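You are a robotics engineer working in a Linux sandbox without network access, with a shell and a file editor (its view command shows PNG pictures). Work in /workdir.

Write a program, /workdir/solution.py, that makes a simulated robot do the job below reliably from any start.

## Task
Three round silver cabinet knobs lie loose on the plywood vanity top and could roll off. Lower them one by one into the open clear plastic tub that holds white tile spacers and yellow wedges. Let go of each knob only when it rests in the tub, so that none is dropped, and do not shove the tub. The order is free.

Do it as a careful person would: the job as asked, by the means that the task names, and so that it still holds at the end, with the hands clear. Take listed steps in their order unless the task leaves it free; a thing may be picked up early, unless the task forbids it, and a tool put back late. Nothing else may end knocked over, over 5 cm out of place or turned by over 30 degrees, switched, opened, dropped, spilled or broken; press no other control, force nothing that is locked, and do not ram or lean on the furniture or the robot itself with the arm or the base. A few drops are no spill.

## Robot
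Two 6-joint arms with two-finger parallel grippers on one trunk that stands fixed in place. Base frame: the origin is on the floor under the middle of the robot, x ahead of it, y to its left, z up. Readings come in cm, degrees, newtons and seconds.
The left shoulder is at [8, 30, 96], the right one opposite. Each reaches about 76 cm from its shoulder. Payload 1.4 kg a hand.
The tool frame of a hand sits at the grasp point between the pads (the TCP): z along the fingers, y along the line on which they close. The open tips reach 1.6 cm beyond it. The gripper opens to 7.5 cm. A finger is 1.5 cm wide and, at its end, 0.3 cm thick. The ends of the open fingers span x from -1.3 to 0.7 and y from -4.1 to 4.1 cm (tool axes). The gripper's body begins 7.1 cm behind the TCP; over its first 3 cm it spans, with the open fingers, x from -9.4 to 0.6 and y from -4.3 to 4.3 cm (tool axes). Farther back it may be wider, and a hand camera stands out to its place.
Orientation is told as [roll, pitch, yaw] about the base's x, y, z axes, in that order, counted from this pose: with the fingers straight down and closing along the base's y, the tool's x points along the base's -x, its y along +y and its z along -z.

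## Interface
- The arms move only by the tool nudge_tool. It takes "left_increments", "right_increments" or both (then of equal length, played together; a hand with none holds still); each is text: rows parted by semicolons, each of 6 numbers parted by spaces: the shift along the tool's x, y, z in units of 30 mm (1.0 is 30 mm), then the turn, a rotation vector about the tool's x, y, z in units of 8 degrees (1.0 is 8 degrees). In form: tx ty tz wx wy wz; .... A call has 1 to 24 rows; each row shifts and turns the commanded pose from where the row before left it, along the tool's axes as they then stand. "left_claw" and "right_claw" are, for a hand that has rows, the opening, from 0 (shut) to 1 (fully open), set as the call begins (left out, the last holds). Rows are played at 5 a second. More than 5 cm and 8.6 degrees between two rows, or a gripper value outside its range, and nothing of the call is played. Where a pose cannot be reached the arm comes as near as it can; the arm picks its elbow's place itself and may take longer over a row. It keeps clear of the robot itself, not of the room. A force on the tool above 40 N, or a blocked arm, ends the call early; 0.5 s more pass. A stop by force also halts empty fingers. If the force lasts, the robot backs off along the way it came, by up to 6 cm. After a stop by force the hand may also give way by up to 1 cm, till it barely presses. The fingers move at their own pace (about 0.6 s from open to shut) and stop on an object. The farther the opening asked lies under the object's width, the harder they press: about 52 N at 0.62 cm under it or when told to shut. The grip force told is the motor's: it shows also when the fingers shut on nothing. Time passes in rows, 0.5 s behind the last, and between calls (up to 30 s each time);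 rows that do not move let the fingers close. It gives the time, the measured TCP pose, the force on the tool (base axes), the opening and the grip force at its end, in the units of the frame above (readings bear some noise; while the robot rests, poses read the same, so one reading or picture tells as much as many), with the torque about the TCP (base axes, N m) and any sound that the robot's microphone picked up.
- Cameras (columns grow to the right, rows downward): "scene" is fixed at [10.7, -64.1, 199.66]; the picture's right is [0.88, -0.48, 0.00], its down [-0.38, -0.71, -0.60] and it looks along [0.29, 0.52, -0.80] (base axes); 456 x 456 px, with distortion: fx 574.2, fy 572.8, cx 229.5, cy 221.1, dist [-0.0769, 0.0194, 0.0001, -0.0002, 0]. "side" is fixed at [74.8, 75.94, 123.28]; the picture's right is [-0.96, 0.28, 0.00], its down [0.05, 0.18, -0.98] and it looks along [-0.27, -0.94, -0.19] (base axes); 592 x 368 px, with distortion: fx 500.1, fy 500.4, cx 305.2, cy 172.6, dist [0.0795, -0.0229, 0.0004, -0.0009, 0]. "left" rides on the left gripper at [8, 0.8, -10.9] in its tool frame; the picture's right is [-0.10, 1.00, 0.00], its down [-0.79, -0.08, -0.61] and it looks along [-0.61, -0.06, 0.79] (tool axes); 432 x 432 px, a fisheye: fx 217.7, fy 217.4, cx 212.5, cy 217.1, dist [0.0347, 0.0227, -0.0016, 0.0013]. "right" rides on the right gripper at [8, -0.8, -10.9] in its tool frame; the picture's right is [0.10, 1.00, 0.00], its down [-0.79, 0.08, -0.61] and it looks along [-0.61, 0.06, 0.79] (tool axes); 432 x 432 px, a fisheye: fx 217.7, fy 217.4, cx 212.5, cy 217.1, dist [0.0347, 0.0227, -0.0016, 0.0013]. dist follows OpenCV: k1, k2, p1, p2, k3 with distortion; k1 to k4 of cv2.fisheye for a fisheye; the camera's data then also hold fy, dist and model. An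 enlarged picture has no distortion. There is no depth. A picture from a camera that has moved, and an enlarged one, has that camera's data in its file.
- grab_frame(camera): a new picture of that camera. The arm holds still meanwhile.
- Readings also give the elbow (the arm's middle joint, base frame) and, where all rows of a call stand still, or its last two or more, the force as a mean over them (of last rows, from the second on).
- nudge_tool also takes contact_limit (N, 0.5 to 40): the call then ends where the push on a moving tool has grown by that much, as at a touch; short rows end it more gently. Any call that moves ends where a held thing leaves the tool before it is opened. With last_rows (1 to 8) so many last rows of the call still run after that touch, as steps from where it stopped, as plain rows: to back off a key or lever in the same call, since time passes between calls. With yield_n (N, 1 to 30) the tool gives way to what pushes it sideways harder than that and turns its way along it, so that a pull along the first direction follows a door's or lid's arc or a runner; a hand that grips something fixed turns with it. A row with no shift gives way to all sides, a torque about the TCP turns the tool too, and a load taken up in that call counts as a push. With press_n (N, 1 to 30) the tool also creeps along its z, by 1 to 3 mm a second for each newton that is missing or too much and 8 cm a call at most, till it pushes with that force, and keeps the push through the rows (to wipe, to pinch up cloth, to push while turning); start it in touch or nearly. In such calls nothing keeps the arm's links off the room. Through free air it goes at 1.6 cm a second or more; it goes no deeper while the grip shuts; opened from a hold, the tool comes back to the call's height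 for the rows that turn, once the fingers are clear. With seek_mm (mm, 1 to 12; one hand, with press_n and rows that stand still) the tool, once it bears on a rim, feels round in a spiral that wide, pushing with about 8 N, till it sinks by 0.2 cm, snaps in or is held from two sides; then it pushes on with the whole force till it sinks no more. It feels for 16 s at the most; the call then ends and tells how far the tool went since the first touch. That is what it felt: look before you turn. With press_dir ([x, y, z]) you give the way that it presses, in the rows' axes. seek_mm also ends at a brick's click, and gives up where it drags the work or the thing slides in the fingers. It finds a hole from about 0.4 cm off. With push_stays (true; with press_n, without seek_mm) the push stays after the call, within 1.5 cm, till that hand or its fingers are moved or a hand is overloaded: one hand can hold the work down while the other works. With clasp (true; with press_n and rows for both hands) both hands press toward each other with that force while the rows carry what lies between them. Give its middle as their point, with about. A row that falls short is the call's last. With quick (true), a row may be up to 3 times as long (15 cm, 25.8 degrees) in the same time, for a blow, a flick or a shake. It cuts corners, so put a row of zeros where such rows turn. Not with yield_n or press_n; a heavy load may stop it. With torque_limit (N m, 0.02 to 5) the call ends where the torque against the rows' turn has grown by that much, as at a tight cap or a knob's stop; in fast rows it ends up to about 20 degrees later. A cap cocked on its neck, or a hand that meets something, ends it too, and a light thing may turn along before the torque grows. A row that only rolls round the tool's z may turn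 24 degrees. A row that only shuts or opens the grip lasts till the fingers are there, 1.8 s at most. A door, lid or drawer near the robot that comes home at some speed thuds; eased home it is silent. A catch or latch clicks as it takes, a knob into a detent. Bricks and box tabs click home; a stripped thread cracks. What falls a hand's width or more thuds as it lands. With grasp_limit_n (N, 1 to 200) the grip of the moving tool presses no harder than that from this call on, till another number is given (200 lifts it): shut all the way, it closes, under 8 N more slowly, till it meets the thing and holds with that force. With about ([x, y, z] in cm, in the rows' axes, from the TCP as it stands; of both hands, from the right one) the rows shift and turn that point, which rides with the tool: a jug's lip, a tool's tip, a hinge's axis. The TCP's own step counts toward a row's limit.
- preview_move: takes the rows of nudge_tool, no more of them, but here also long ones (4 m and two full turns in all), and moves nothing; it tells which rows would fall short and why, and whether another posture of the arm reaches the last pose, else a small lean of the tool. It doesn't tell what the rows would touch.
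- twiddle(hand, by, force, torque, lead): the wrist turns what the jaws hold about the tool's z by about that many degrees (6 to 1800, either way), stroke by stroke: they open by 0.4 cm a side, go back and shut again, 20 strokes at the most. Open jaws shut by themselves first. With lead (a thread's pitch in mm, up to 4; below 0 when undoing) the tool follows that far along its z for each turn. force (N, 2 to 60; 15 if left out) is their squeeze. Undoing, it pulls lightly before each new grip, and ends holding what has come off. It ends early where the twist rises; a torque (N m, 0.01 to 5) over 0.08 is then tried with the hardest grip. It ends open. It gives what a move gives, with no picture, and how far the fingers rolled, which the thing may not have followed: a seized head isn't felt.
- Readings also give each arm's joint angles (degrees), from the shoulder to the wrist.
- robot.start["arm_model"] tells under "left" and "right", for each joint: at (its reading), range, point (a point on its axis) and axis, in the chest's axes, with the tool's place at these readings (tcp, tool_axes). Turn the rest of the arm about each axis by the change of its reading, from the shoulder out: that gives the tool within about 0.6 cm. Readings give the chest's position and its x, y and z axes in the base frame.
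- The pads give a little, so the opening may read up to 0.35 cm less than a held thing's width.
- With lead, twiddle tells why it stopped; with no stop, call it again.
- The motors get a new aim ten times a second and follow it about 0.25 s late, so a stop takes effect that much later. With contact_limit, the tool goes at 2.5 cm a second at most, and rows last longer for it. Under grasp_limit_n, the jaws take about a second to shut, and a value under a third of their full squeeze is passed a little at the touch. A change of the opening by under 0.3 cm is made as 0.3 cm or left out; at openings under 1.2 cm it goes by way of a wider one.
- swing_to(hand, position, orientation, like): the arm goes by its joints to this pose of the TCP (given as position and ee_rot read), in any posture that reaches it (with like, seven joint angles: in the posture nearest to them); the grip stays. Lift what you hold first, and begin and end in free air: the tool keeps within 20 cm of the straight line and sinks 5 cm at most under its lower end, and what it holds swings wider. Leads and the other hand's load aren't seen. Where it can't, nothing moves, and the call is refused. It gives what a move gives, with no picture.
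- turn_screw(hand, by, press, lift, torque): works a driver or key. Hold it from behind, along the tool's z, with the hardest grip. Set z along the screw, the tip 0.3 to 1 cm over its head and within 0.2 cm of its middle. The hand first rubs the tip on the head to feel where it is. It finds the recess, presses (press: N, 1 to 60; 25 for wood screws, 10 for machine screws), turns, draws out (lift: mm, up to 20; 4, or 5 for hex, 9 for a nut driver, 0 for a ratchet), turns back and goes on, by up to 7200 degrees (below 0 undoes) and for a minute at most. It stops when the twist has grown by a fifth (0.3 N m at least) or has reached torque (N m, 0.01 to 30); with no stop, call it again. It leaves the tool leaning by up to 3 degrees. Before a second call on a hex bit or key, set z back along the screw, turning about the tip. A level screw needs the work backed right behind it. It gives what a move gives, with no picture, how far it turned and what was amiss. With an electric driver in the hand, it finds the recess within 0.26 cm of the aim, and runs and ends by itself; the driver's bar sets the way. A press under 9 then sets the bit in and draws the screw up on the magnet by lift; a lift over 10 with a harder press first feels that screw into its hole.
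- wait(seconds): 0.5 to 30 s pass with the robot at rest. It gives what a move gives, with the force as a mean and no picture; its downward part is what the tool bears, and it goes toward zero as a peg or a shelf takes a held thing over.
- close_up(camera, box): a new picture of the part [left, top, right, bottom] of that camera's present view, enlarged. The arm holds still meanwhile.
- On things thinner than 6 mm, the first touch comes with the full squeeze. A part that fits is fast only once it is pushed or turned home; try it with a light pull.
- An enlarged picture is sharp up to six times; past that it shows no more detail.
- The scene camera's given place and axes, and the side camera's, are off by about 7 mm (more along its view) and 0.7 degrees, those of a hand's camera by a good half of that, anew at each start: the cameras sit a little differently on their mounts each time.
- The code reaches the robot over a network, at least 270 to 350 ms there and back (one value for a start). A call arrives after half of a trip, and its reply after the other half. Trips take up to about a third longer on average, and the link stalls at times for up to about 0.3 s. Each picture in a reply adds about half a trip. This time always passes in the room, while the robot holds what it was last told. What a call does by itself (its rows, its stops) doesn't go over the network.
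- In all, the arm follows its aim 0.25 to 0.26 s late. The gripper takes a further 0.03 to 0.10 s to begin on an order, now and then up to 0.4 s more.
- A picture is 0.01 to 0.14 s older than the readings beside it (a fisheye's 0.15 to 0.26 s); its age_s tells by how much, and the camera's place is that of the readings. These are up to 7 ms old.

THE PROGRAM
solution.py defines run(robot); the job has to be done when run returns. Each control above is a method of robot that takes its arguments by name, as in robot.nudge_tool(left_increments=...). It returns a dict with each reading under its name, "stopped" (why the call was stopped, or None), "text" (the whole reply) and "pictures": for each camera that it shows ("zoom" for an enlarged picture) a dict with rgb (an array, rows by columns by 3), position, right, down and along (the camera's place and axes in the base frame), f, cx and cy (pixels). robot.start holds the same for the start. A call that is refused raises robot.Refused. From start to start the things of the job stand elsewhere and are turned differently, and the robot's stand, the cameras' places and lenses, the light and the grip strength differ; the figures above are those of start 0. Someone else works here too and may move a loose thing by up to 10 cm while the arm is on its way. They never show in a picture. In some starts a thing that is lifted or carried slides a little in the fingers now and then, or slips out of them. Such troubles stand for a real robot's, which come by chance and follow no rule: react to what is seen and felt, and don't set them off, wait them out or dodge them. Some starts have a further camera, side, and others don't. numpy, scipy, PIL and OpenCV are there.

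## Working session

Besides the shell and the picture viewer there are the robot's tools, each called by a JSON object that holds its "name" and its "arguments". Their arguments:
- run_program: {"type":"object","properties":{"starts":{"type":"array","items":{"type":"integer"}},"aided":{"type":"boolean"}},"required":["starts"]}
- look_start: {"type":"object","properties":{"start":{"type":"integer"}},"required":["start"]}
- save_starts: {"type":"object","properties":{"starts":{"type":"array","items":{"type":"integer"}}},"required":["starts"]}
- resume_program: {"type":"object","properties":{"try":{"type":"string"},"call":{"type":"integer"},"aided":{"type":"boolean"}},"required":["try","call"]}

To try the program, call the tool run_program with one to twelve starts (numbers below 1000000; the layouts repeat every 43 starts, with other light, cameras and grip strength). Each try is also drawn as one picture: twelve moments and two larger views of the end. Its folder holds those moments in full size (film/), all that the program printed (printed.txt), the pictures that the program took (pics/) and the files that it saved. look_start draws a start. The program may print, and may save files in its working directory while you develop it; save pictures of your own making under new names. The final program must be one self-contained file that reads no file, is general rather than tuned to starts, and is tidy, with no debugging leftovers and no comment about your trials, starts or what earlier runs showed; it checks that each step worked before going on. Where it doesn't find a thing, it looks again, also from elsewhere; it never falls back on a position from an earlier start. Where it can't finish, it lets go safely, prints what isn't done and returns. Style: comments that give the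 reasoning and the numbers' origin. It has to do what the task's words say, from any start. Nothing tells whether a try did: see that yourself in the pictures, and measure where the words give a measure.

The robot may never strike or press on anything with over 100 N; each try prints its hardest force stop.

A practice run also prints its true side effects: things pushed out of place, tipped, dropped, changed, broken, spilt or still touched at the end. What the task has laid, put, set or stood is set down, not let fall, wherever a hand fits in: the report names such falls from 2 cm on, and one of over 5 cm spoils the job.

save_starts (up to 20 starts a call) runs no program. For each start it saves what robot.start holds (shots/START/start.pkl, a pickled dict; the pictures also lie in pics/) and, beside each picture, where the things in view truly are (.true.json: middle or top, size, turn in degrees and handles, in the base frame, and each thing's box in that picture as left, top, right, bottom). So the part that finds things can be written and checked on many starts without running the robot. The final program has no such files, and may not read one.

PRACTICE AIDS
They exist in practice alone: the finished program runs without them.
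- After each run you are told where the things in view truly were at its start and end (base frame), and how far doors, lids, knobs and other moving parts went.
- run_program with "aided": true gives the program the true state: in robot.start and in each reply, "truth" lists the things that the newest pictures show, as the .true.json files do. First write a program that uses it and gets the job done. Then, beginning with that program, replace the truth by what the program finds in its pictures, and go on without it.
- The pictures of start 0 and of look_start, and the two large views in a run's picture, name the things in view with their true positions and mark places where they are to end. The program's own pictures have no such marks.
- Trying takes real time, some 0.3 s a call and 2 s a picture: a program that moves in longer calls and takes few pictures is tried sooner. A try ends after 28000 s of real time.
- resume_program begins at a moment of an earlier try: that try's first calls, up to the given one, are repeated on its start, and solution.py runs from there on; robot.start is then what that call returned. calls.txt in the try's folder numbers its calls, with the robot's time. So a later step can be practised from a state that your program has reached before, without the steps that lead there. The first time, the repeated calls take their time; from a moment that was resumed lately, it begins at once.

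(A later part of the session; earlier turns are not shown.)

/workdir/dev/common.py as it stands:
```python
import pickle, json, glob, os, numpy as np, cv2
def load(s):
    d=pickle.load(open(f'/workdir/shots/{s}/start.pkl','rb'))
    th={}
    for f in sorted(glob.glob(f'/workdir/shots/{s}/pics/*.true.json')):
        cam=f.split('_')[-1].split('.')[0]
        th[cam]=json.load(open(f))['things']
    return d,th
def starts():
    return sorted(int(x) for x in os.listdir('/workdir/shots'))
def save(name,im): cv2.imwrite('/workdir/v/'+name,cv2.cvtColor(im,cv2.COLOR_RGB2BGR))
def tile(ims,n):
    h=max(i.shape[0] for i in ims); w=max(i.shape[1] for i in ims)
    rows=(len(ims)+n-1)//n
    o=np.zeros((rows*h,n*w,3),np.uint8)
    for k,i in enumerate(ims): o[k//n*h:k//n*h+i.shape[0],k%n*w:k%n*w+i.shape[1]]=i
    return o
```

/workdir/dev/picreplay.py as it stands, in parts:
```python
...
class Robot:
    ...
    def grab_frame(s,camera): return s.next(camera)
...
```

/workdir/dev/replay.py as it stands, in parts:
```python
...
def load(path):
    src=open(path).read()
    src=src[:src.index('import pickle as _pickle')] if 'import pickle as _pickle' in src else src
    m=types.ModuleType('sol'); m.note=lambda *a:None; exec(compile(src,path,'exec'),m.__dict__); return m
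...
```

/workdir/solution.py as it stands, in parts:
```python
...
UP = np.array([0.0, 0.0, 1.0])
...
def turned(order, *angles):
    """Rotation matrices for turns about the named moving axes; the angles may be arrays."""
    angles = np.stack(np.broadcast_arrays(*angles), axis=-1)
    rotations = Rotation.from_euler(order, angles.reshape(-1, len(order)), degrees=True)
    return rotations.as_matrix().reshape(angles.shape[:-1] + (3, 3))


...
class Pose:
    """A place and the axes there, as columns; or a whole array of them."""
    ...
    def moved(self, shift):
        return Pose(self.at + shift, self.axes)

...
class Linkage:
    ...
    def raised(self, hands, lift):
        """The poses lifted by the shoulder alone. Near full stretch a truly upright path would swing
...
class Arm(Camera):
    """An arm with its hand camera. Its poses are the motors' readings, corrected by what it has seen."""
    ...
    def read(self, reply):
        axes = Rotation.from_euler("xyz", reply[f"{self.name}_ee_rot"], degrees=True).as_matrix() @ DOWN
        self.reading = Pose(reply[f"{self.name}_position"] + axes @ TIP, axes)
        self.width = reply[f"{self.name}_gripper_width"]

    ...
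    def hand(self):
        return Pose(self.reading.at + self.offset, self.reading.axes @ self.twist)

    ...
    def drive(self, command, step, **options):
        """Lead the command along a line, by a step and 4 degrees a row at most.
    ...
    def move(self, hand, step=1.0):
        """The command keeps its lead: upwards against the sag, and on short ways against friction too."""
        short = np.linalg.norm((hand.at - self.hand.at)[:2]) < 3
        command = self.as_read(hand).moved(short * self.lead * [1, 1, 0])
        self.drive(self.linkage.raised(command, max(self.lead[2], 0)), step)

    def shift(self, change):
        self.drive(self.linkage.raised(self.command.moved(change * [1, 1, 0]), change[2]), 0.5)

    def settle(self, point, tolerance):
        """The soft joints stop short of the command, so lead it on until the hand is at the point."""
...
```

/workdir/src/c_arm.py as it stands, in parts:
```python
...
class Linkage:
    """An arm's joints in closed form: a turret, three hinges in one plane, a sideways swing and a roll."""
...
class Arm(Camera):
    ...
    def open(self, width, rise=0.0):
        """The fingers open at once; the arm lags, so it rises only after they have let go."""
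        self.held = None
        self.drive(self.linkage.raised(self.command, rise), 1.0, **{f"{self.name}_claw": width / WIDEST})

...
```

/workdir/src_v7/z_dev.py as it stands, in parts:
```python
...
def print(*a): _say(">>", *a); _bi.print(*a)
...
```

```bash
cd /workdir; cat > dev/st1.py <<'E'
import sys; sys.path.insert(0,'/workdir/dev')
from lib import *
out=[]
for d in sorted(glob.glob('/workdir/runs/0*')):
    if int(os.path.basename(d)[:3])<36 or not os.path.exists(d+'/log.pkl'): continue
    try: L=pickle.load(open(d+'/log.pkl','rb'))
    except Exception: continue
    st=L[0][2]
    lk={h:Linkage(st['arm_model'][h],np.array(st['chest position'])) for h in ('left','right')}
    F=[];E=[];Z=[];last=None
    for e in L[1:]:
        if e[0]=='nudge_tool':
            h='left' if 'left_increments' in e[1] else 'right'; last=(h,e[2])
        if e[0]=='note':
            if e[1]=='drop': F=[];E=[];Z=[];drop=e[2]
            if e[1]=='lower' and last:
                h,r=last; F.append(np.linalg.norm(r[h+'_force'])); E.append(r[h+'_joint angles'][3]); Z.append(e[2][1][2])
            if e[1]=='stowed' and F:
                h,r=last
                bend=(min(E)-lk[h].zero[2]); u,f,_=lk[h].lengths
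                spare=u+f-math.sqrt(u*u+f*f+2*u*f*math.cos(math.radians(bend)))
                out.append((os.path.basename(d),min(E),bend,spare,max(F),np.std(Z),np.ptp(Z),drop[3])); F=[]
out.sort(key=lambda o:o[1])
print(lk['left'].lengths, lk['left'].zero)
for o in out[:45]: print('%s elbow %.1f bend %.1f spare %.2f Fmax %.1f zstd %.2f zptp %.2f score %.2f'%o)
A=np.array([o[1:] for o in out])
for a,b in ((0,25),(25,28),(28,31),(31,35),(35,40),(40,50),(50,150)):
    m=(A[:,0]>=a)&(A[:,0]<b)
    if m.any(): print(a,b,m.sum(),'spare',A[m,2].mean().round(2),'F',A[m,3].mean().round(1),A[m,3].max().round(1),'zptp',A[m,5].mean().round(2),A[m,5].max().round(2))
E
OMP_NUM_THREADS=1 python dev/st1.py
```

```text
[26.4  25.22  7.4 ] [  0.     0.01  13.76 -13.77  90.    -0.  ]
062_start108 elbow 23.3 bend 9.5 spare 0.18 Fmax 8.0 zstd 0.18 zptp 0.54 score 0.14
037_start60 elbow 24.0 bend 10.2 spare 0.21 Fmax 14.5 zstd 0.24 zptp 0.76 score 0.98
049_start65 elbow 24.1 bend 10.3 spare 0.21 Fmax 8.4 zstd 0.19 zptp 0.53 score 0.19
053_start221 elbow 25.9 bend 12.1 spare 0.29 Fmax 13.0 zstd 0.21 zptp 0.68 score -0.19
053_start224 elbow 26.8 bend 13.1 spare 0.33 Fmax 13.9 zstd 0.54 zptp 1.67 score 0.37
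051_start134 elbow 26.9 bend 13.1 spare 0.34 Fmax 9.4 zstd 0.22 zptp 0.66 score 0.23
039_start129 elbow 27.1 bend 13.3 spare 0.35 Fmax 11.5 zstd 0.31 zptp 0.90 score -0.04
036_start50 elbow 27.2 bend 13.4 spare 0.35 Fmax 14.0 zstd 0.28 zptp 0.96 score -0.19
054_start237 elbow 27.2 bend 13.5 spare 0.36 Fmax 14.4 zstd 0.22 zptp 0.73 score 0.20
049_start68 elbow 27.3 bend 13.5 spare 0.36 Fmax 11.1 zstd 0.22 zptp 0.60 score 0.97
053_start217 elbow 27.4 bend 13.6 spare 0.36 Fmax 14.5 zstd 0.27 zptp 0.99 score 0.86
036_start44 elbow 27.8 bend 14.0 spare 0.39 Fmax 15.1 zstd 0.28 zptp 0.86 score 1.19
037_start56 elbow 27.8 bend 14.0 spare 0.39 Fmax 12.6 zstd 0.24 zptp 0.85 score 1.08
051_start108 elbow 27.8 bend 14.1 spare 0.39 Fmax 13.5 zstd 0.27 zptp 0.93 score 0.40
049_start111 elbow 28.0 bend 14.2 spare 0.40 Fmax 13.1 zstd 0.19 zptp 0.75 score 1.05
054_start237 elbow 28.2 bend 14.4 spare 0.41 Fmax 14.9 zstd 0.28 zptp 0.83 score 0.16
054_start241 elbow 28.2 bend 14.4 spare 0.41 Fmax 11.9 zstd 0.18 zptp 0.62 score 0.57
053_start215 elbow 29.3 bend 15.5 spare 0.47 Fmax 15.1 zstd 0.11 zptp 0.38 score 1.14
054_start231 elbow 29.3 bend 15.5 spare 0.47 Fmax 13.6 zstd 0.43 zptp 1.39 score -0.60
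041_start22 elbow 29.4 bend 15.6 spare 0.48 Fmax 14.9 zstd 0.23 zptp 0.70 score 0.07
053_start228 elbow 29.5 bend 15.7 spare 0.48 Fmax 14.1 zstd 0.33 zptp 1.20 score -0.07
054_start234 elbow 29.9 bend 16.1 spare 0.51 Fmax 11.0 zstd 0.40 zptp 1.24 score 0.51
039_start129 elbow 30.0 bend 16.2 spare 0.52 Fmax 16.8 zstd 0.20 zptp 0.63 score 0.25
039_start138 elbow 30.1 bend 16.4 spare 0.52 Fmax 17.3 zstd 0.18 zptp 0.69 score -0.76
051_start154 elbow 30.1 bend 16.3 spare 0.52 Fmax 10.1 zstd 0.25 zptp 0.77 score 0.13
054_start244 elbow 30.4 bend 16.6 spare 0.54 Fmax 15.1 zstd 0.33 zptp 0.90 score 0.87
037_start59 elbow 30.7 bend 16.9 spare 0.56 Fmax 13.3 zstd 0.21 zptp 0.77 score 0.30
054_start231 elbow 30.8 bend 17.0 spare 0.57 Fmax 10.3 zstd 0.18 zptp 0.58 score -1.14
037_start58 elbow 31.0 bend 17.3 spare 0.58 Fmax 13.6 zstd 0.20 zptp 0.61 score 1.03
053_start228 elbow 31.0 bend 17.2 spare 0.58 Fmax 14.9 zstd 0.11 zptp 0.36 score 1.32
054_start234 elbow 31.3 bend 17.5 spare 0.60 Fmax 15.4 zstd 0.32 zptp 1.07 score -0.73
036_start50 elbow 31.4 bend 17.6 spare 0.61 Fmax 14.1 zstd 0.25 zptp 0.87 score 1.41
060_start65 elbow 31.5 bend 17.7 spare 0.62 Fmax 14.6 zstd 0.13 zptp 0.39 score 0.24
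053_start224 elbow 31.6 bend 17.9 spare 0.63 Fmax 15.7 zstd 0.36 zptp 1.34 score -0.20
039_start129 elbow 31.7 bend 17.9 spare 0.63 Fmax 14.6 zstd 0.29 zptp 0.97 score 1.24
039_start99 elbow 31.7 bend 17.9 spare 0.63 Fmax 15.9 zstd 0.23 zptp 0.85 score 1.11
049_start68 elbow 31.8 bend 18.0 spare 0.64 Fmax 14.3 zstd 0.23 zptp 0.75 score 1.10
036_start45 elbow 31.9 bend 18.1 spare 0.64 Fmax 13.0 zstd 0.20 zptp 0.67 score 0.53
053_start215 elbow 31.9 bend 18.1 spare 0.64 Fmax 14.0 zstd 0.27 zptp 0.74 score -0.61
053_start216 elbow 32.0 bend 18.2 spare 0.65 Fmax 17.1 zstd 0.20 zptp 0.70 score 1.48
051_start108 elbow 32.1 bend 18.3 spare 0.66 Fmax 15.3 zstd 0.21 zptp 0.66 score -0.91
053_start216 elbow 32.1 bend 18.3 spare 0.66 Fmax 15.0 zstd 0.17 zptp 0.63 score 0.45
053_start217 elbow 32.2 bend 18.4 spare 0.67 Fmax 10.9 zstd 0.26 zptp 0.81 score 0.54
053_start221 elbow 32.3 bend 18.5 spare 0.67 Fmax 17.4 zstd 0.19 zptp 0.62 score 0.40
037_start91 elbow 32.4 bend 18.6 spare 0.68 Fmax 12.8 zstd 0.12 zptp 0.36 score 0.61
0 25 3 spare 0.2 F 10.3 14.5 zptp 0.61 0.76
25 28 11 spare 0.35 F 13.0 15.1 zptp 0.89 1.67
28 31 14 spare 0.49 F 13.7 17.3 zptp 0.82 1.39
31 35 46 spare 0.72 F 14.7 19.0 zptp 0.69 1.34
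35 40 54 spare 1.12 F 14.9 18.8 zptp 0.65 1.47
40 50 83 spare 1.67 F 14.5 17.9 zptp 0.65 1.77
50 150 12 spare 3.76 F 12.9 15.0 zptp 0.65 0.97
```

```bash
cd /workdir; cat > dev/osc.py <<'E'

def run(robot):
    np.set_printoptions(precision=2, suppress=True, linewidth=200)
    class Spy:
        start, Refused = robot.start, robot.Refused
        def nudge_tool(self, **kw):
            self.r = robot.nudge_tool(**kw); return self.r
    spy = Spy()
    st = dict(robot.start)
    import pickle
    st.update(pickle.loads(bytes.fromhex(STARTHEX)))
    st['pictures'] = {'left': robot.grab_frame(camera='left')['pictures']['left']}
    spy.start = st
    arm = Arm(spy, 'left')
    home = arm.hand.moved(0.5*UP)
    def info(): return '%.2f/%2.0f' % (arm.hand.at[2]-home.at[2], np.linalg.norm(spy.r['left_force']))
    for lean in (0, 1.2, 3):
        goal = Pose(home.at, home.axes @ turned('Y', -lean))
        for step in (1.0, 0.2):
            for rep in range(6):
                out = []
                try:
                    if rep == 0 or stopped:
                        arm.move(goal, step=0.5); arm.settle(goal.at, 0.3)
                    stopped = False
                    for k in range(4):
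                        arm.shift(-0.2*UP); out.append(info())
                    arm.drive(arm.linkage.raised(arm.command, 0.8), step); out.append('UP ' + info())
                except Setback as s:
                    stopped = True; out.append('STOP ' + str(s)[22:50])
                print(lean, step, 'elbow', spy.r['left_joint angles'][3], *out)
E
python - <<'E'
import pickle
L=pickle.load(open('/workdir/runs/062_start163/log.pkl','rb')); st=L[0][2]
hexs=pickle.dumps({k:st[k] for k in ('arm_model','chest position')}).hex()
src=''.join(open(f'/workdir/src/{f}.py').read() for f in ('a_head','b_vision','c_arm'))
open('/workdir/solution.py','w').write(src+'\nSTARTHEX=%r\n'%hexs+open('/workdir/dev/osc.py').read())
E
head -5 runs/062_start163/calls.txt; sed -n 192,197p runs/062_start163/calls.txt | cut -c1-200
```

```text
1 0.2 s close_up
2 1.9 s nudge_tool
3 3.5 s nudge_tool
4 6.8 s nudge_tool
5 7.0 s close_up
192 276.5 s grab_frame
193 277.3 s close_up
194 277.7 s close_up
195 279.4 s nudge_tool
196 280.6 s nudge_tool
197 281.6 s nudge_tool
```

{"name": "resume_program", "arguments": {"try": "062_start163", "call": 194, "aided": true}}

```text
start 163: the program ran to its end; ended at 496 s after 192 calls; force stops 1, the hardest at 40 N; side effects: knob is still touched; picture: runs/065_start163/film.png
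truly, at the start (base frame, cm): cabinet knob middle [56.6, 14.5, 90.8], turned -163.0 degrees; clear plastic tub middle [61.5, 0.7, 93.5], turned -90.0 degrees; cabinet knob middle [57.0, -9.8, 90.8], turned 105.0 degrees; cabinet knob middle [48.2, 10.1, 90.8], turned 10.0 degrees; construction screw middle [45.9, -19.5, 91.2], turned 92.0 degrees; construction screw middle [45.9, -19.5, 92.0], turned -88.0 degrees; construction screw middle [45.9, -19.5, 92.8], turned 91.0 degrees; construction screw middle [45.9, -19.5, 93.6], turned -88.0 degrees; construction screw middle [47.0, -20.1, 92.8], turned -88.0 degrees; construction screw middle [47.0, -20.1, 93.6], turned 91.0 degrees; construction screw middle [48.0, -19.4, 92.0], turned -88.0 degrees; construction screw middle [48.0, -19.4, 92.8], turned 92.0 degrees; bit holder middle [48.6, -21.5, 94.7], turned -88.0 degrees; construction screw middle [48.0, -19.4, 93.6], turned -89.0 degrees; construction screw middle [49.0, -20.0, 92.8], turned -88.0 degrees; construction screw middle [49.0, -20.0, 93.6], turned 92.0 degrees
truly, at the end (base frame, cm): cabinet knob middle [65.7, 1.5, 99.2], turned -115.0 degrees; clear plastic tub middle [61.5, 1.0, 93.5], turned -92.0 degrees; cabinet knob middle [61.4, -1.8, 93.9], turned 91.0 degrees; cabinet knob middle [48.2, 10.1, 90.8], turned 10.0 degrees; levelling wedge middle [63.9, 1.3, 92.2], turned 89.0 degrees; levelling wedge middle [66.3, 1.1, 92.2], turned -91.0 degrees; levelling wedge middle [61.4, 0.7, 92.2], turned -93.0 degrees; tile spacer middle [66.3, 5.3, 91.2], turned -92.0 degrees; tile spacer middle [63.2, 5.4, 91.2], turned -80.0 degrees; levelling wedge middle [59.1, 0.7, 92.2], turned 87.0 degrees; tile spacer middle [66.3, 5.2, 90.7],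 turned -70.0 degrees; tile spacer middle [63.2, 5.4, 90.7], turned -69.0 degrees; tile spacer middle [66.1, -3.5, 91.2], turned -80.0 degrees; tile spacer middle [62.8, -3.5, 91.2], turned -84.0 degrees; tile spacer middle [66.3, 5.3, 90.2], turned -52.0 degrees; tile spacer middle [63.2, 5.4, 90.2], turned -113.0 degrees
truly, parts that move: screw box lid turns from 0 (shut) to 168 (open) degrees: -0 at the start, -0 to -0 on the way, -0 at the end; left chest top drawer slides from 0 (shut) to 412 (open) mm: 0 at the start, 0 to 0 on the way, 0 at the end
0 1.0 elbow 25.5 -1.00/ 7 -1.21/25 STOP stopped in row 1 (left hand)
0 1.0 elbow 26.8 0.74/ 2 -0.28/ 8 2.15/12 0.89/ 9 UP 0.60/ 1
0 1.0 elbow 27.1 0.27/ 7 -0.70/13 1.50/ 6 0.35/ 7 UP 0.91/ 5
0 1.0 elbow 26.9 0.30/ 9 -0.60/11 0.62/11 -0.45/ 7 UP 0.78/ 4
0 1.0 elbow 26.7 0.25/13 -0.11/ 9 1.36/ 7 -0.52/ 4 UP 1.04/ 7
0 1.0 elbow 27.8 -0.10/ 8 -0.48/14 0.36/ 9 0.94/13 UP -1.05/15
0 0.2 elbow 32.6 0.09/12 0.38/10 0.27/ 4 0.12/15 UP -0.19/16
0 0.2 elbow 30.2 -0.22/ 5 1.80/12 1.45/ 2 1.11/15 UP 0.57/ 6
0 0.2 elbow 31.1 0.22/ 8 0.74/12 0.47/10 -0.18/ 4 UP 0.28/12
0 0.2 elbow 30.4 -0.47/15 0.66/ 8 0.10/11 -0.02/ 4 UP 1.01/ 1
0 0.2 elbow 30.3 0.39/ 6 -0.79/10 0.05/ 6 -0.00/13 UP 0.17/11
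0 0.2 elbow 31.0 -0.55/15 0.51/13 0.82/13 -0.19/ 6 UP 0.12/ 7
1.2 1.0 elbow 32.7 0.22/15 -0.31/ 3 -0.56/ 9 0.69/10 UP 0.15/11
1.2 1.0 elbow 33.9 -0.39/14 -0.75/11 -0.73/ 3 0.21/14 UP 0.59/ 8
1.2 1.0 elbow 31.9 0.58/10 0.63/ 4 -0.35/14 0.35/ 3 UP 0.68/13
1.2 1.0 elbow 32.2 -0.23/13 -0.62/10 0.99/13 0.19/10 UP 0.48/ 3
1.2 1.0 elbow 32.2 -0.08/ 8 0.00/ 3 0.11/13 -0.19/14 UP 0.53/ 9
1.2 1.0 elbow 34.2 -0.16/10 -0.49/13 0.19/ 3 -0.29/ 3 UP -0.01/ 3
1.2 0.2 elbow 29.9 2.30/ 2 1.36/10 1.08/10 0.41/ 2 UP 1.79/ 1
1.2 0.2 elbow 30.3 0.45/ 8 0.69/10 0.31/16 0.92/13 UP 0.55/ 8
1.2 0.2 elbow 30.9 -0.37/ 9 -0.46/ 3 0.50/10 0.80/13 UP 0.59/ 1
1.2 0.2 elbow 30.0 -0.26/ 8 0.15/ 1 1.32/ 4 0.76/ 2 UP -0.11/15
1.2 0.2 elbow 30.1 -0.33/11 -0.31/12 -0.54/11 -0.20/ 8 UP 1.04/ 9
1.2 0.2 elbow 30.1 0.45/15 -0.17/ 3 0.38/ 9 0.61/ 5 UP 1.15/11
3 1.0 elbow 40.3 -0.06/ 1 0.56/ 7 0.59/ 3 0.62/ 2 UP 0.89/ 5
3 1.0 elbow 40.2 0.79/ 6 -0.17/ 9 0.03/ 6 0.19/13 UP 0.89/12
3 1.0 elbow 42.1 0.02/11 -0.02/ 8 0.01/ 2 -0.06/ 7 UP 0.09/16
3 1.0 elbow 40.1 -0.15/13 0.23/ 9 0.31/ 3 0.39/ 1 UP 1.29/ 7
3 1.0 elbow 40.7 0.83/14 0.98/ 3 0.96/ 4 0.21/14 UP 0.76/ 9
3 1.0 elbow 39.7 0.68/ 6 0.68/ 2 0.55/ 5 0.63/12 UP 0.95/10
3 0.2 elbow 38.3 1.56/10 1.37/ 4 1.16/ 3 0.33/ 6 UP 0.66/ 6
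3 0.2 elbow 39.8 0.06/ 9 -0.25/17 -0.33/ 2 0.84/ 1 UP 0.43/ 7
3 0.2 elbow 38.7 0.13/ 7 1.00/ 6 0.72/ 6 0.98/11 UP 0.58/13
3 0.2 elbow 39.0 0.11/11 -0.08/ 5 1.44/10 1.26/ 3 UP 0.39/ 7
3 0.2 elbow 37.4 0.33/14 0.19/ 5 -0.03/ 1 -0.17/ 9 UP 1.40/ 5
3 0.2 elbow 38.4 0.16/ 6 -0.18/ 3 0.47/ 5 1.06/10 UP 0.73/ 4
```

```bash
cd /workdir; sed -n 1,250p src/b_vision.py
```

```text
# ---------------------------------------------------------------------------------------- pictures


class View:
    """A camera at a pose, with the picture that it took there."""

    def __init__(self, picture, pose=None):
        self.picture = picture
        self.rgb = np.asarray(picture["rgb"], np.float32)
        self.size = np.array(self.rgb.shape[1::-1])
        axes = np.transpose([picture[name] for name in ("right", "down", "along")])
        self.pose = pose or Pose(picture["position"], Rotation.from_matrix(axes).as_matrix())
        self.focal = np.array([picture["f"], picture.get("fy", picture["f"])])
        self.centre = np.array([picture["cx"], picture["cy"]])
        self.fisheye = picture.get("model") == "fisheye"
        # Only the radial terms count: the tangential ones move no pixel by a tenth of its width.
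        dist = picture.get("dist")
        self.dist = [0] * 4 if dist is None else list(dist[:4]) if self.fisheye else [dist[0], dist[1], dist[4], 0]

    def stretch(self, radius):
        return np.polyval(self.dist[::-1] + [1], np.minimum(radius, 1.5) ** 2)

    def project(self, points):
        c = self.pose.local(points)
        aside = np.hypot(c[..., 0], c[..., 1]) + 1e-9
        radius = np.arctan2(aside, c[..., 2]) if self.fisheye else aside / np.maximum(c[..., 2], 1e-3)
        return self.centre + self.focal * c[..., :2] * (radius * self.stretch(radius) / aside)[..., None]

    def rays(self, pixels):
        d = (pixels - self.centre) / self.focal
        seen = radius = np.linalg.norm(d, axis=-1) + 1e-9
        for _ in range(8):
            radius = seen / self.stretch(radius)
        angle = radius if self.fisheye else np.arctan(radius)
        ray = np.concatenate([d * (np.sin(angle) / seen)[..., None], np.cos(angle)[..., None]], axis=-1)
        return ray @ self.pose.axes.T

    def shows(self, pixels):
        inside = np.all((pixels > 2) & (pixels < self.size - 3), axis=-1)
        if self.fisheye:  # its corners are black
            inside &= np.linalg.norm(pixels - self.centre, axis=-1) < 1.12 * self.focal[0]
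        return inside

    def scale(self, point):
        """Pixels per cm at that point."""
        across = 0.5 * unit(np.cross(point - self.pose.at, self.pose.axes[:, 1]))
        return float(np.linalg.norm(self.project(point + across) - self.project(point - across)))

    def tints(self):
        """Redness, warmth and light. As logarithms of ratios the first two ignore shade and exposure."""
        r, g, b = np.moveaxis(np.log(cv2.GaussianBlur(self.rgb, (0, 0), 0.6) + 10), -1, 0)
        return r - g, g - b, g

    def yellow(self, low=0.1, high=1.0):
        # Before scaling: wood -0.15, white 0, the cloth 0.4, wedges 1.1 and about 0.5 where they shine.
        redness, warmth, _ = self.tints()
        return np.clip((warmth - 1.5 * redness - low) / (high - low), 0, 1) * np.clip((redness + 0.1) / 0.1, 0, 1)

    def green(self):
        # The lid has a redness of -0.1 to -0.35 and a warmth of 0.4; blue things have less warmth.
        redness, warmth, _ = self.tints()
        return np.clip(np.minimum(0.02 - redness, warmth - 0.05) / 0.15, 0, 1)

    def from_above(self, image, level):
        """The image laid out on a level over the work area, and which of its cells are in view."""
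        pixels = self.project(np.dstack([GRID, np.full(GRID.shape[:2], level)]))
        seen = self.shows(pixels)
        return sample(image, np.where(seen[..., None], pixels, -5)), seen


CELL = 0.25
GRID = np.stack(np.meshgrid(*[np.arange(low, high, CELL) for low, high in WORK_AREA], indexing="ij"), axis=-1)


def sample(image, pixels):
    maps = pixels.astype(np.float32).reshape(-1, pixels.shape[-2], 2)
    return cv2.remap(image, maps, None, cv2.INTER_LINEAR).reshape(pixels.shape[:-1] + image.shape[2:])


def contrast(plan, stencil, turn=0.0):
    """For each cell: the plan's mean over a stencil's inside, less its mean over the surround."""
    span = np.arange(-9, 9.01, CELL)
    xy = np.stack(np.meshgrid(span, span, indexing="ij"), axis=-1) @ turned("Z", turn)[:2, :2]
    inside, around = stencil(xy)
    kernel = inside / inside.sum() - around / around.sum()
    return cv2.filter2D(plan, -1, kernel, borderType=cv2.BORDER_CONSTANT)


def best_match(plan, stencil):
    """Where, and turned how, a stencil that is alike after half a turn fits best; and how well."""
    turns = np.arange(0, 180, 5)
    scores = np.array([contrast(plan, stencil, turn) for turn in turns])
    k, i, j = np.unravel_index(scores.argmax(), scores.shape)
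    return Pose.standing(*GRID[i, j], turns[k]), scores.max()


class Edges:
    """How sharply an image changes across a given direction, softly limited to 0..1.

    With one channel the image has to fall in that direction; with more, any change counts."""

    def __init__(self, image, blur, weak):
        image = cv2.GaussianBlur(np.atleast_3d(image), (0, 0), blur)
        self.slopes = [np.atleast_3d(cv2.Sobel(image, -1, *order, scale=blur / 8)) for order in ((1, 0), (0, 1))]
        self.weak = weak

    def across(self, pixels, normals):
        """The change across the direction, and the change along the edge."""
        gx, gy = (sample(slope, pixels) for slope in self.slopes)
        nx, ny = normals[..., :1].astype(np.float32), normals[..., 1:].astype(np.float32)
        across, along = gx * nx + gy * ny, gx * ny - gy * nx
        if across.shape[-1] == 1:
            return np.maximum(-across[..., 0], 0), np.abs(along[..., 0])
        return np.linalg.norm(across, axis=-1), np.linalg.norm(along, axis=-1)


def by_score(match):
    return match[1]


class Shape:
    """A rigid thing that is found by laying its outline on a picture's edges."""

    middle = np.zeros(3)
    weak = 1.0  # an edge of this slope counts half

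    def __init__(self, view):
        self.view = view
        self.image = self.feature()

    def feature(self):
        """The image in which the thing has edges."""
        raise NotImplementedError

    def outline(self, eye):
        """Edge points seen from that eye and their tangents, in own coordinates."""
        raise NotImplementedError

    def drawn(self, pose):
        """The outline's points in the room and in the picture, and its normals in the picture."""
        points, tangents = self.outline(pose.local(self.view.pose.at))
        pixels = self.view.project(pose.place(points))
        along = unit(self.view.project(pose.place(points + 0.02 * tangents)) - pixels)
        return pose.place(points), pixels, np.c_[-along[:, 1], along[:, 0]]

    def agreement(self, edges, pixels, normals):
        """0 to 1 for each point of an outline: whether it lies on an edge that runs its way."""
        across, along = edges.across(pixels, normals)
        return np.maximum(across - along, 0) / (across + self.weak)

    def score(self, pose):
        """The agreement in the outline's weakest directions; a straight edge or a corner lacks some."""
        _, pixels, normals = self.drawn(pose)
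        edges = Edges(self.image, max(1.0, 0.05 * self.view.scale(pose.place(self.middle))), self.weak)
        sectors = (np.degrees(np.arctan2(normals[:, 1], normals[:, 0])) // 30 % 6).astype(int)
        sums = np.bincount(sectors, self.agreement(edges, pixels, normals), 6)
        return float(np.sort(sums / np.maximum(np.bincount(sectors, minlength=6), 1))[:3].mean())

    def search(self, poses, reach, ranges=(1.0,)):
        """The poses, best first, each slid across the view by up to reach and tried at several ranges."""
        eye = self.view.pose.at
        scale = self.view.scale(poses[0].place(self.middle))
        edges = Edges(self.image, max(1.0, 0.06 * scale), self.weak)
        steps = np.arange(-reach * scale, reach * scale, max(1.0, 0.07 * scale))
        shifts = np.stack(combinations(steps, steps), axis=-1)

        def slid(pose, share):
            middle = eye + share * (pose.place(self.middle) - eye)
            trial = pose.moved(middle - pose.place(self.middle))
            _, pixels, normals = self.drawn(trial)
            scores = self.agreement(edges, pixels + shifts[:, None], normals).mean(axis=1)
            ray = self.view.rays(self.view.project(middle) + shifts[scores.argmax()])
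            return trial.moved(eye + ray * np.linalg.norm(middle - eye) - middle), scores.max()

        trials = [max((slid(pose, share) for share in ranges), key=by_score) for pose in poses]
        return [pose for pose, _ in sorted(trials, key=by_score, reverse=True)]

    def fit(self, pose, reaches, shift, tilt, turn):
        """Refine the pose on edges that lie within ever shorter reach of the outline.

        shift, tilt and turn say how far the given pose may be off. Also gives the share of the
        outline in view that ends on an edge."""
        scale = self.view.scale(pose.place(self.middle))
        # Neighbouring points share their errors, so each counts as if it were 0.15 cm off.
        prior = np.diag((0.15 * scale / np.r_[[shift] * 3, np.radians([tilt, tilt, turn])]) ** 2)
        total = np.zeros(6)
        for reach in reaches:
            span = max(1.5, reach * scale)
            edges = Edges(self.image, max(0.8, 0.025 * scale, 0.15 * span), self.weak)
            points, pixels, normals = self.drawn(pose)
            steps = np.linspace(-span, span, 25)
            slope, _ = edges.across(pixels[:, None] + steps[:, None] * normals[:, None], normals[:, None])
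            peak = np.argmax(slope * np.exp(-((steps / span) ** 2)), axis=1)
            crest = (np.abs(steps - steps[peak, None]) <= max(1.0, span / 11)) * slope**4 + 1e-15
            offsets = crest @ steps / crest.sum(axis=1)
            strength = slope[np.arange(len(peak)), peak]
            strength = strength / (strength + self.weak) * self.view.shows(pixels)

            middle = pose.place(self.middle)
            motions = list(SQUARE) + [np.cross(axis, points - middle) for axis in pose.axes.T]
            jacobian = np.transpose([dot(self.view.project(points + m / 1e3) - pixels, normals) * 1e3 for m in motions])
            step = np.zeros(6)
            for tolerance in (0.5, 0.5, 0.25, 0.25, 0.25):
                weights = strength / (1 + ((offsets - jacobian @ step) / max(0.5, tolerance * span)) ** 2)
                weighted = jacobian.T * weights
                step = np.linalg.solve(weighted @ jacobian + prior, weighted @ offsets - prior @ total)
            total += step
            pose = pose.turned_about(middle, spun(pose.axes @ step[3:])).moved(step[:3])
        on_edge = np.abs(offsets - jacobian @ step) < max(0.8, 0.5 * span)
        return pose, float(np.mean(strength * on_edge) / max(self.view.shows(pixels).mean(), 0.6))


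class KnobShape(Shape):
    middle = KNOB_MIDDLE
    weak = 2.0

    def feature(self):
        # The metal mirrors its surroundings, so neither the colour nor the sign of an edge is known.
        return cv2.cvtColor(self.view.rgb / 255, cv2.COLOR_RGB2Lab) * np.float32([1, 1.5, 1.5])

    def outline(self, eye):
        sight = unit(eye - self.middle)
        profile = np.vstack([(0, 0), KNOB_PROFILE, (0, KNOB_PROFILE[-1, 1])])
        facets = np.diff(profile, axis=0)
        facing = math.atan2(sight[1], sight[0])
        points, tangents = [], []
        for k, (radius, height) in enumerate(KNOB_PROFILE):
            angle = facing + 0.05 + np.linspace(-np.pi, np.pi, int(20 * radius) + 8, endpoint=False)
            out = np.c_[np.cos(angle), np.sin(angle), 0 * angle]
            below, above = (dz * out @ sight - dr * sight[2] > 0 for dr, dz in facets[k : k + 2])
            # Rings 2 and 4 are soft bends, which show only as part of the silhouette.
            shown = below ^ above if k in (2, 4) else below | above
            points.append(radius * out[shown] + height * UP)
            tangents.append(np.cross(UP, out[shown]))
        for start, (dr, dz) in zip(KNOB_PROFILE[1:-1], facets[2:-1]):
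            cosine = dr * sight[2] / (dz * math.hypot(*sight[:2]) + 1e-9)
            if abs(cosine) < 0.95:
                count = int(math.hypot(dr, dz) / 0.18)
                radius, height = (start + np.outer((np.arange(count) + 0.5) / count, (dr, dz))).T
                for angle in facing + np.array([1, -1]) * math.acos(cosine):
                    out = np.array([math.cos(angle), math.sin(angle), 0])
                    points.append(np.outer(radius, out) + np.outer(height, UP))
                    tangents.append(np.tile(unit(dr * out + dz * UP), (count, 1)))
        points, tangents = np.vstack(points), np.vstack(tangents)
        ray = points[:, None] + np.arange(0.1, 3.5, 0.1)[:, None] * sight
        solid = np.interp(ray[..., 2], KNOB_PROFILE[:, 1], KNOB_PROFILE[:, 0], left=0, right=0)
        clear = np.all(np.hypot(ray[..., 0], ray[..., 1]) > solid - 0.02, axis=1)
        return points[clear], tangents[clear]
```

```bash
cd /workdir; sed -n 250,480p src/b_vision.py; dev/pl.sh 062_start163 candidate,lower,via,rim,sight | tail -60
```

```text
        return points[clear], tangents[clear]


class FingerShape(Shape):
    """The last 2 cm of the wide open fingers, in the hand's frame."""

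    middle = np.array([-0.7, 0.0, -1.0])
    weak = 0.15

    def feature(self):
        return -np.log(self.view.rgb.max(axis=2) + 12)

    def outline(self, eye):
        lines = [  # from, to and the number of points, counted from the tip's inner corner
            ((-1.12, 0, 0), (-2.5, 0, -1.55), 10),
            ((0.16, 0.57, -2), (0, 0.3, 0), 10),
            ((0, 0.23, 0), (0, 0.12, 0), 6),
        ]
        points, tangents = [], []
        for side in (1, -1):
            for start, end, count in lines:
                start, end = ((np.array(p) + [0, WIDEST / 2, 0]) * [1, side, 1] for p in (start, end))
                points.append(start + np.outer((np.arange(count) + 0.5) / count, end - start))
                tangents.append(np.tile(side * unit(end - start), (count, 1)))
        return np.vstack(points), np.vstack(tangents)


def wedge_poses():
    return [Pose([x, y, SPACER_TOP], turned("Z", turn)) for x, y, turn in WEDGES]


def wedge_thickness(x):
    return np.interp(x, [-WEDGE_HALF[0], WEDGE_HALF[0]], WEDGE_ENDS)


def fill_height(points):
    """The height of the tub's contents under the points, all in the tub's frame."""
    height = np.full(points.shape[:-1], SPACER_TOP)
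    for wedge in wedge_poses():
        local = wedge.local(points)
        height += np.all(np.abs(local[..., :2]) < WEDGE_HALF, axis=-1) * wedge_thickness(local[..., 0])
    return height


def in_line(eye, points, knobs):
    """Whether the rays from the eye through the points meet one of the knobs."""
    misses = [np.linalg.norm(np.cross(knob.place(KNOB_MIDDLE) - eye, unit(points - eye)), axis=-1) for knob in knobs]
    return np.min(misses, axis=0, initial=np.inf) < KNOB_RADIUS


class TubShape(Shape):
    """The clear tub hardly shows, so it is found by the silhouette of the yellow wedges in it."""

    middle = np.array([0.0, 0.0, SPACER_TOP + 0.7])
    weak = 0.06

    def __init__(self, view, knobs):
        super().__init__(view)
        self.knobs = knobs  # in the tub's frame; they hide some of the outline

    def feature(self):
        # With the scale ending below the wedges' palest parts, gloss and the tub's wall shift no edge.
        return self.view.yellow(-0.1, 0.4)

    @staticmethod
    def stencil(xy):
        block = rounded_rectangle(xy, np.array([4.5, 5.75]), 0)
        stripes = np.abs((xy[..., 1] + 1.2) % 2.4 - 1.2) < WEDGE_HALF[1]
        return (block < 0) & stripes, ((block > 0.4) & (block < 2.2)) | ((block < 0) & ~stripes)

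    @staticmethod
    def covered(eye, points):
        """Whether the rays from the eye through the points meet a wedge."""
        slope = (WEDGE_ENDS[1] - WEDGE_ENDS[0]) / (2 * WEDGE_HALF[0])
        faces = np.array([(1, 0, 0), (-1, 0, 0), (0, 1, 0), (0, -1, 0), (0, 0, -1), (-slope, 0, 1)])
        levels = np.r_[np.repeat(WEDGE_HALF, 2), 0, np.mean(WEDGE_ENDS)]
        hit = np.zeros(len(points), bool)
        for wedge in wedge_poses():
            closing = (points - eye) @ wedge.axes @ faces.T + 1e-12
            crossing = (levels - faces @ wedge.local(eye)) / closing
            hit |= np.where(closing < 0, crossing, 0).max(axis=1) < np.where(closing > 0, crossing, np.inf).min(axis=1)
        return hit

    def outline(self, eye):
        top = np.array([(-1, -1), (1, -1), (1, 1), (-1, 1)]) * WEDGE_HALF
        corners = np.r_[np.c_[top, np.zeros(4)], np.c_[top, wedge_thickness(top[:, 0])]]
        pairs = [pair for k in range(4) for pair in ((k, (k + 1) % 4), (4 + k, 4 + (k + 1) % 4), (k, 4 + k))]
        points, tangents = [], []
        for wedge in wedge_poses():
            for start, end in wedge.place(corners)[np.array(pairs)]:
                # The short ends alone fix the place along the wedges, so they get more points per cm.
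                count = min(14, int(np.linalg.norm(end - start) / 0.3))
                points.append(start + np.outer((np.arange(count) + 0.5) / max(count, 1), end - start))
                tangents.append(np.tile(unit(end - start), (count, 1)))
        points, tangents = np.vstack(points), np.vstack(tangents)
        aside = unit(np.cross(points - eye, tangents))
        left, right = (self.covered(eye, points + s * 0.03 * aside) for s in (1, -1))
        # Gaps under 0.2 cm wide blur away.
        outward = np.where(right, 1, -1)[:, None]
        keep = (left ^ right) & ~self.covered(eye, points + 0.2 * outward * aside) & ~in_line(eye, points, self.knobs)
        return points[keep], (outward * tangents)[keep]

    def overlap(self, pose):
        """0 to 1: how far the wedges at that pose coincide with the yellow, in a box a little wider than the tub."""
        pixels = np.stack(combinations(*[np.arange(2.0, size, 4) for size in self.view.size]), axis=-1)
        eye, rays = pose.local(self.view.pose.at), self.view.rays(pixels) @ pose.axes
        enter, leave = np.sort((np.array([[(-8, -9, 0.5)], [(8, 9, 4.5)]]) - eye) / rays, axis=0)
        counts = (enter.max(axis=1) < leave.min(axis=1)) & self.view.shows(pixels)
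        counts &= ~in_line(eye, eye + rays, self.knobs)
        wedge, yellow = self.covered(eye, eye + rays), sample(self.image, pixels[None])[0] > 0.5
        return np.sum(counts & wedge & yellow) / max(np.sum(counts & (wedge | yellow)), 1)


def stands(thing):
    return thing.axes[2, 2] > 0.5


def resting(seen):
    """The nearest pose in which a thing rests on the vanity: upright, or a knob that has toppled."""
    if stands(seen):
        return Pose.standing(*seen.at[:2], bearing(seen.axes[:, 0]))
    slant = min(KNOB_SLANTS[1:], key=lambda slant: abs(math.cos(math.radians(slant)) - seen.axes[2, 2]))
    return toppled(seen, bearing(seen.axes[:, 2]), slant)


def toppled(knob, heading, slant):
    """The knob turned about its middle, and set on the vanity."""
    axes = turned("ZY", heading, slant)
    knob = Pose(knob.place(KNOB_MIDDLE) - axes @ KNOB_MIDDLE, axes)
    return knob.moved(UP * (TOP - lowest_point(knob)))


def lowest_point(knobs):
    """The height of the lowest point of knobs in any attitude."""
    upright = knobs.axes[..., 2, 2, None]
    rings = KNOB_PROFILE[:, 1] * upright - KNOB_PROFILE[:, 0] * np.sqrt(np.maximum(1 - upright**2, 0))
    return knobs.at[..., 2] + rings.min(axis=-1)


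def on_vanity(view, seen, middle):
    """A far thing's range is better told by the vanity's height than by its size in the picture."""
    ray = seen.place(middle) - view.pose.at
    return resting(seen.moved(ray * (resting(seen).place(middle) - seen.place(middle))[2] / ray[2]))


def match_knob(view, guesses, reach, ranges=(1.0,)):
    """The knob within reach of one of the guesses in a close-up, and the quality of the match."""
    shape = KnobShape(view)

    def refined(start):
        knob, _ = shape.fit(start, (0.3, 0.2, 0.12, 0.08, 0.08), shift=1, tilt=6, turn=0.01)
        return knob, shape.score(knob)

    # The search is coarse in range, so a guess that is already good may end better without it.
    best = max(map(refined, shape.search(guesses, reach, ranges)[:4] + guesses[:1]), key=by_score)
    return max(best, refined(best[0]), key=by_score)


def attitudes(knob):
    """A knob at the same place on the vanity, in all the ways that it can rest."""
    on_face, on_side, on_stem = KNOB_SLANTS
    ways = [(0, on_face), (0, on_stem)] + [(heading, on_side) for heading in range(0, 360, 10)]
    return [toppled(knob, *way) for way in ways]


def match_tub(view, guesses, knobs, tilt):
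    """The tub, with these knobs in it, near one of the guesses; and the quality of the match."""
    shape = TubShape(view, knobs)

    def refined(start, reaches=(1.2, 0.8, 0.5, 0.3, 0.2, 0.15)):
        tub, on_edge = shape.fit(start, reaches, shift=2, tilt=tilt, turn=10)
        # Edges alone also fit one wedge further on; but then a whole wedge is left over.
        return tub, on_edge * shape.overlap(tub)

    # The wedges repeat every 2.4 cm, so the fit also sets out from half and whole steps aside.
    steps = [(0, 0), (0, -1.2), (0, 1.2), (0, -2.4), (0, 2.4), (-1.2, 0), (1.2, 0)]
    fits = [refined(guess @ Pose([x, y, 0], SQUARE)) for guess in guesses for x, y in steps]
    return max(*fits, refined(guesses[0], (0.4, 0.3, 0.2, 0.15)), key=by_score)


def guess_tub(view, known):
    """The tub roughly, by its block of wedges, in each quarter turn that is near the one known."""
    plan, _ = view.from_above(view.yellow(), TOP + TubShape.middle[2])
    tub, score = best_match(plan, TubShape.stencil)
    if score < 0.2:  # the wedges score 0.3 to 0.75, the yellow cloth up to 0.13
        return []
    turns = [tub @ Pose(np.zeros(3), turned("Z", turn)) for turn in (0, 90, 180, 270)]
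    return [tub for tub in turns if known is None or tub.angle_to(known) <= 91]


def tub_stayed(view, tub):
    """Whether wedges show within the tub's rim and none outside it, however they are shifted or hidden."""
    plan, _ = view.from_above(view.yellow(), TOP + TubShape.middle[2])
    beyond = rounded_rectangle((GRID - tub.at[:2]) @ tub.axes[:2, :2], TUB_HALF, TUB_CORNER)
    area = (plan > 0.6) * CELL**2
    note("stayed", area[beyond < 0].sum(), area[(beyond > 0) & (beyond < 10)].sum())
    # They cover 85 square cm, and a move by 2.5 cm puts about 4 of them beyond the rim.
    return area[beyond < 0].sum() > 3 and area[(beyond > 0) & (beyond < 10)].sum() < 1.5


def find_box(view):
    """The screw box, by the green frame of its lid."""

    def stencil(xy):
        d = rounded_rectangle(xy, BOX_HALF, 0)
        return (d < 0) & (d > -0.9), ((d > 1) & (d < 2.5)) | ((d < -1.8) & (d > -3))

    plan, _ = view.from_above(view.green(), TOP + BOX_HEIGHT)
    return best_match(plan, stencil)


def knob_candidates(view):
    """Places where a knob-sized blob differs from the wood around it, likeliest first."""

    def stencil(xy):
        r = np.linalg.norm(xy, axis=-1)
        return r < 1.4, (r > 2.3) & (r < 3.3)

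    plan, seen = view.from_above(np.dstack(view.tints()), TOP + KNOB_MIDDLE[2])
    redness, warmth, light = np.moveaxis(plan, -1, 0)
    wood = np.float32((redness > 0.2) & (warmth > 0.15) & (warmth < 0.7) & (light > 4.3))
    nearby = cv2.GaussianBlur(wood, (0, 0), 3 / CELL)
    ground = cv2.GaussianBlur(plan * wood[..., None], (0, 0), 3 / CELL) / (nearby[..., None] + 1e-6)
    # The metal is about 0.2 less tinted than the wood, or darker.
    odd = np.clip(np.linalg.norm(np.maximum(ground - plan, 0) / np.float32([0.2, 0.2, 0.8]), axis=-1), 0, 1)
    # Its highlights tell a knob from the corner of a big, evenly dark or white thing.
    window = (int(2 / CELL),) * 2
    sparkle = np.sqrt(np.maximum(cv2.blur(light**2, window) - cv2.blur(light, window) ** 2, 0))
    score = contrast(odd, stencil) * np.clip(sparkle / 0.35, 0.3, 1) * (nearby > 0.2) * seen
    peaks = (score == maximum_filter(score, int(3 / CELL))) & (score > 0.2)
    return [Pose.standing(x, y) for x, y in GRID[peaks][np.argsort(-score[peaks])]]
238 #241 TEXT 354.8 None ['stops so far: 1, the hardest at 40 N']
242 #243 TEXT 357.9 None ['stops so far: 1, the hardest at 40 N']
242  shut 2.99
242 #244 TEXT 359.3 None ['stops so far: 1, the hardest at 40 N']
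242  shut 2.96
242 #245 TEXT 360.7 None ['stops so far: 1, the hardest at 40 N']
242 #246 TEXT 361.9 None ['stops so far: 1, the hardest at 40 N']
  TRUE cab[48.1, 10.3, 92.5]1
247  held [-0.22 -0.01 -0.15] 0.55 0.43 2.96
247  ways <[57.86 -6.86 89.6 ] yaw-0 ax[ 0. -0.]> [('l', None, -inf), ('r', None, -inf), ('l', (4.6, 'r'), -inf), ('l', (2.0, 'l'), -inf), ('l', (2.0, 'r'), -inf), ('r', (4.6, 'l'), -inf), ('r', (2.0, 'l'), -inf), 
247  drop [-2.25 2.4 3.17] <[63.45 1.85 93.19] h9 t55.0> <[ 63.36 1.79 100.82] h10 t61.3> 0.89
247 #248 TEXT 367.3 None ['stops so far: 1, the hardest at 40 N']
247 #249 TEXT 368.7 None ['stops so far: 1, the hardest at 40 N']
247 #250 TEXT 372.1 None ['stops so far: 1, the hardest at 40 N']
247 #251 TEXT 373.3 None ['stops so far: 1, the hardest at 40 N']
  TRUE cab[55.6, 1.4, 101.9]19
252  held [-0.21 0. -0.16] 0.42 0.32 2.92
253  tub sight <[60.41 -0.45 89.67] yaw-93 ax[-1.5 0.9]> 0.35 <[60.7 -0.12 89.6 ] yaw-97 ax[ 0. -0.]> <[ 55.51 0.33 100.81] h11 t60.8> 1.50
253  learnt [-0.47 -0.69 0.2 ] [ 0.61 0.98 -0.4 ]
253  ways <[57.86 -6.86 89.6 ] yaw-0 ax[ 0. -0.]> [('l', None, -inf), ('r', None, -inf), ('l', (4.6, 'r'), -inf), ('l', (2.0, 'l'), -inf), ('l', (2.0, 'r'), -inf), ('r', (4.6, 'l'), -inf), ('r', (2.0, 'l'), -inf), 
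253  drop [-2.25 2.4 3.17] <[63.29 2.02 93.14] h19 t52.0> <[ 63.19 1.97 100.77] h20 t58.7> 1.07
253 #254 TEXT 379.4 None ['stops so far: 1, the hardest at 40 N']
253 #255 TEXT 380.6 None ['stops so far: 1, the hardest at 40 N']
  TRUE cab[62.9, 2.9, 102.4]18
256  tub sight <[63.72 0.1 88.77] yaw-97 ax[ 2.3 -0.8]> 0.25 <[60.7 -0.12 89.6 ] yaw-93 ax[ 0. -0.]> <[ 63.23 2.02 101.32] h20 t58.7> 0.73
256  drop [-2.25 2.4 3.17] <[63.29 2.02 93.14] h19 t52.0> <[ 63.19 1.97 100.77] h20 t58.7> 1.07
256 #257 TEXT 382.4 None ['stops so far: 1, the hardest at 40 N']
256 #258 TEXT 384.0 None ['stops so far: 1, the hardest at 40 N']
  TRUE cab[62.9, 2.8, 99.3]15
259  tub sight <[59.24 -1.02 90.43] yaw-94 ax[-1.2 0.4]> 0.21 <[60.7 -0.12 89.6 ] yaw-93 ax[ 0. -0.]> <[63.16 2.01 98.25] h19 t55.9> 0.73
259 #260 TEXT 386.1 None ['stops so far: 1, the hardest at 40 N']
  TRUE cab[63.1, 2.8, 97.5]13
261  tub sight <[60.79 -0.16 89.76] yaw-95 ax[-0.6 -0.2]> 0.31 <[60.7 -0.12 89.6 ] yaw-93 ax[ 0. -0.]> <[63.3 1.98 96.46] h19 t54.3> 0.73
261  learnt [-0.51 -0.63 0.02] [ 0.63 1.48 -0.42]
262  held [-0.18 -0. -0.16] 0.64 0.30 2.89
262 #263 TEXT 388.8 None ['stops so far: 1, the hardest at 40 N']
262 #264 TEXT 390.0 None ['stops so far: 1, the hardest at 40 N']
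262 #265 TEXT 391.2 None ['stops so far: 1, the hardest at 40 N']
262 #266 TEXT 392.2 None ['stops so far: 1, the hardest at 40 N']
262 #267 TEXT 393.2 None ['stops so far: 1, the hardest at 40 N']
262 #268 TEXT 394.2 None ['stops so far: 1, the hardest at 40 N']
262 #269 TEXT 395.2 None ['stops so far: 1, the hardest at 40 N']
262 #270 TEXT 396.2 None ['stops so far: 1, the hardest at 40 N']
262 #271 TEXT 397.2 None ['stops so far: 1, the hardest at 40 N']
262  eased [63.31 2. 92.92] [-0.08 -0.1 -0.89] 0.00
262 #272 TEXT 398.7 None ['stops so far: 1, the hardest at 40 N']
262  opened [63.34 2.01 93.06] [-0.08 -0.09 -0.22]
262 #273 TEXT 401.2 None ['stops so far: 1, the hardest at 40 N']
  TRUE cab[62.5, 2.7, 93.9]40
274  stowed <[63.36 2.01 92.77] yaw-25 ax[-8.7 -2.5]> <[64.38 0.79 92.84] h119 t69.2> 0.29
275  look 0
275 #276 TEXT 406.6 None ['stops so far: 1, the hardest at 40 N']
275 #277 TEXT 407.8 None ['stops so far: 1, the hardest at 40 N']
275 #278 TEXT 413.2 None ['stops so far: 1, the hardest at 40 N']
280  box <[ 47.75 -20.5 89.6 ] yaw95 ax[0. 0.]> 0.83
281  tub scene <[60.56 0.22 89.6 ] yaw-96 ax[ 0. -0.]> 0.11
281  stayed 38.69 0.00
291  ways <[57.86 -6.86 89.6 ] yaw-0 ax[ 0. -0.]> [('l', None, -inf), ('r', None, -inf), ('l', (4.6, 'r'), -inf), ('l', (2.0, 'l'), -inf), ('l', (2.0, 'r'), -inf), ('r', (4.6, 'l'), -inf), ('r', (2.0, 'l'), -inf), 
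291 >> 2 of 3 knobs were set down in the tub.
291 >> Not done: a knob is still on the vanity, at x 58, y -7.
```

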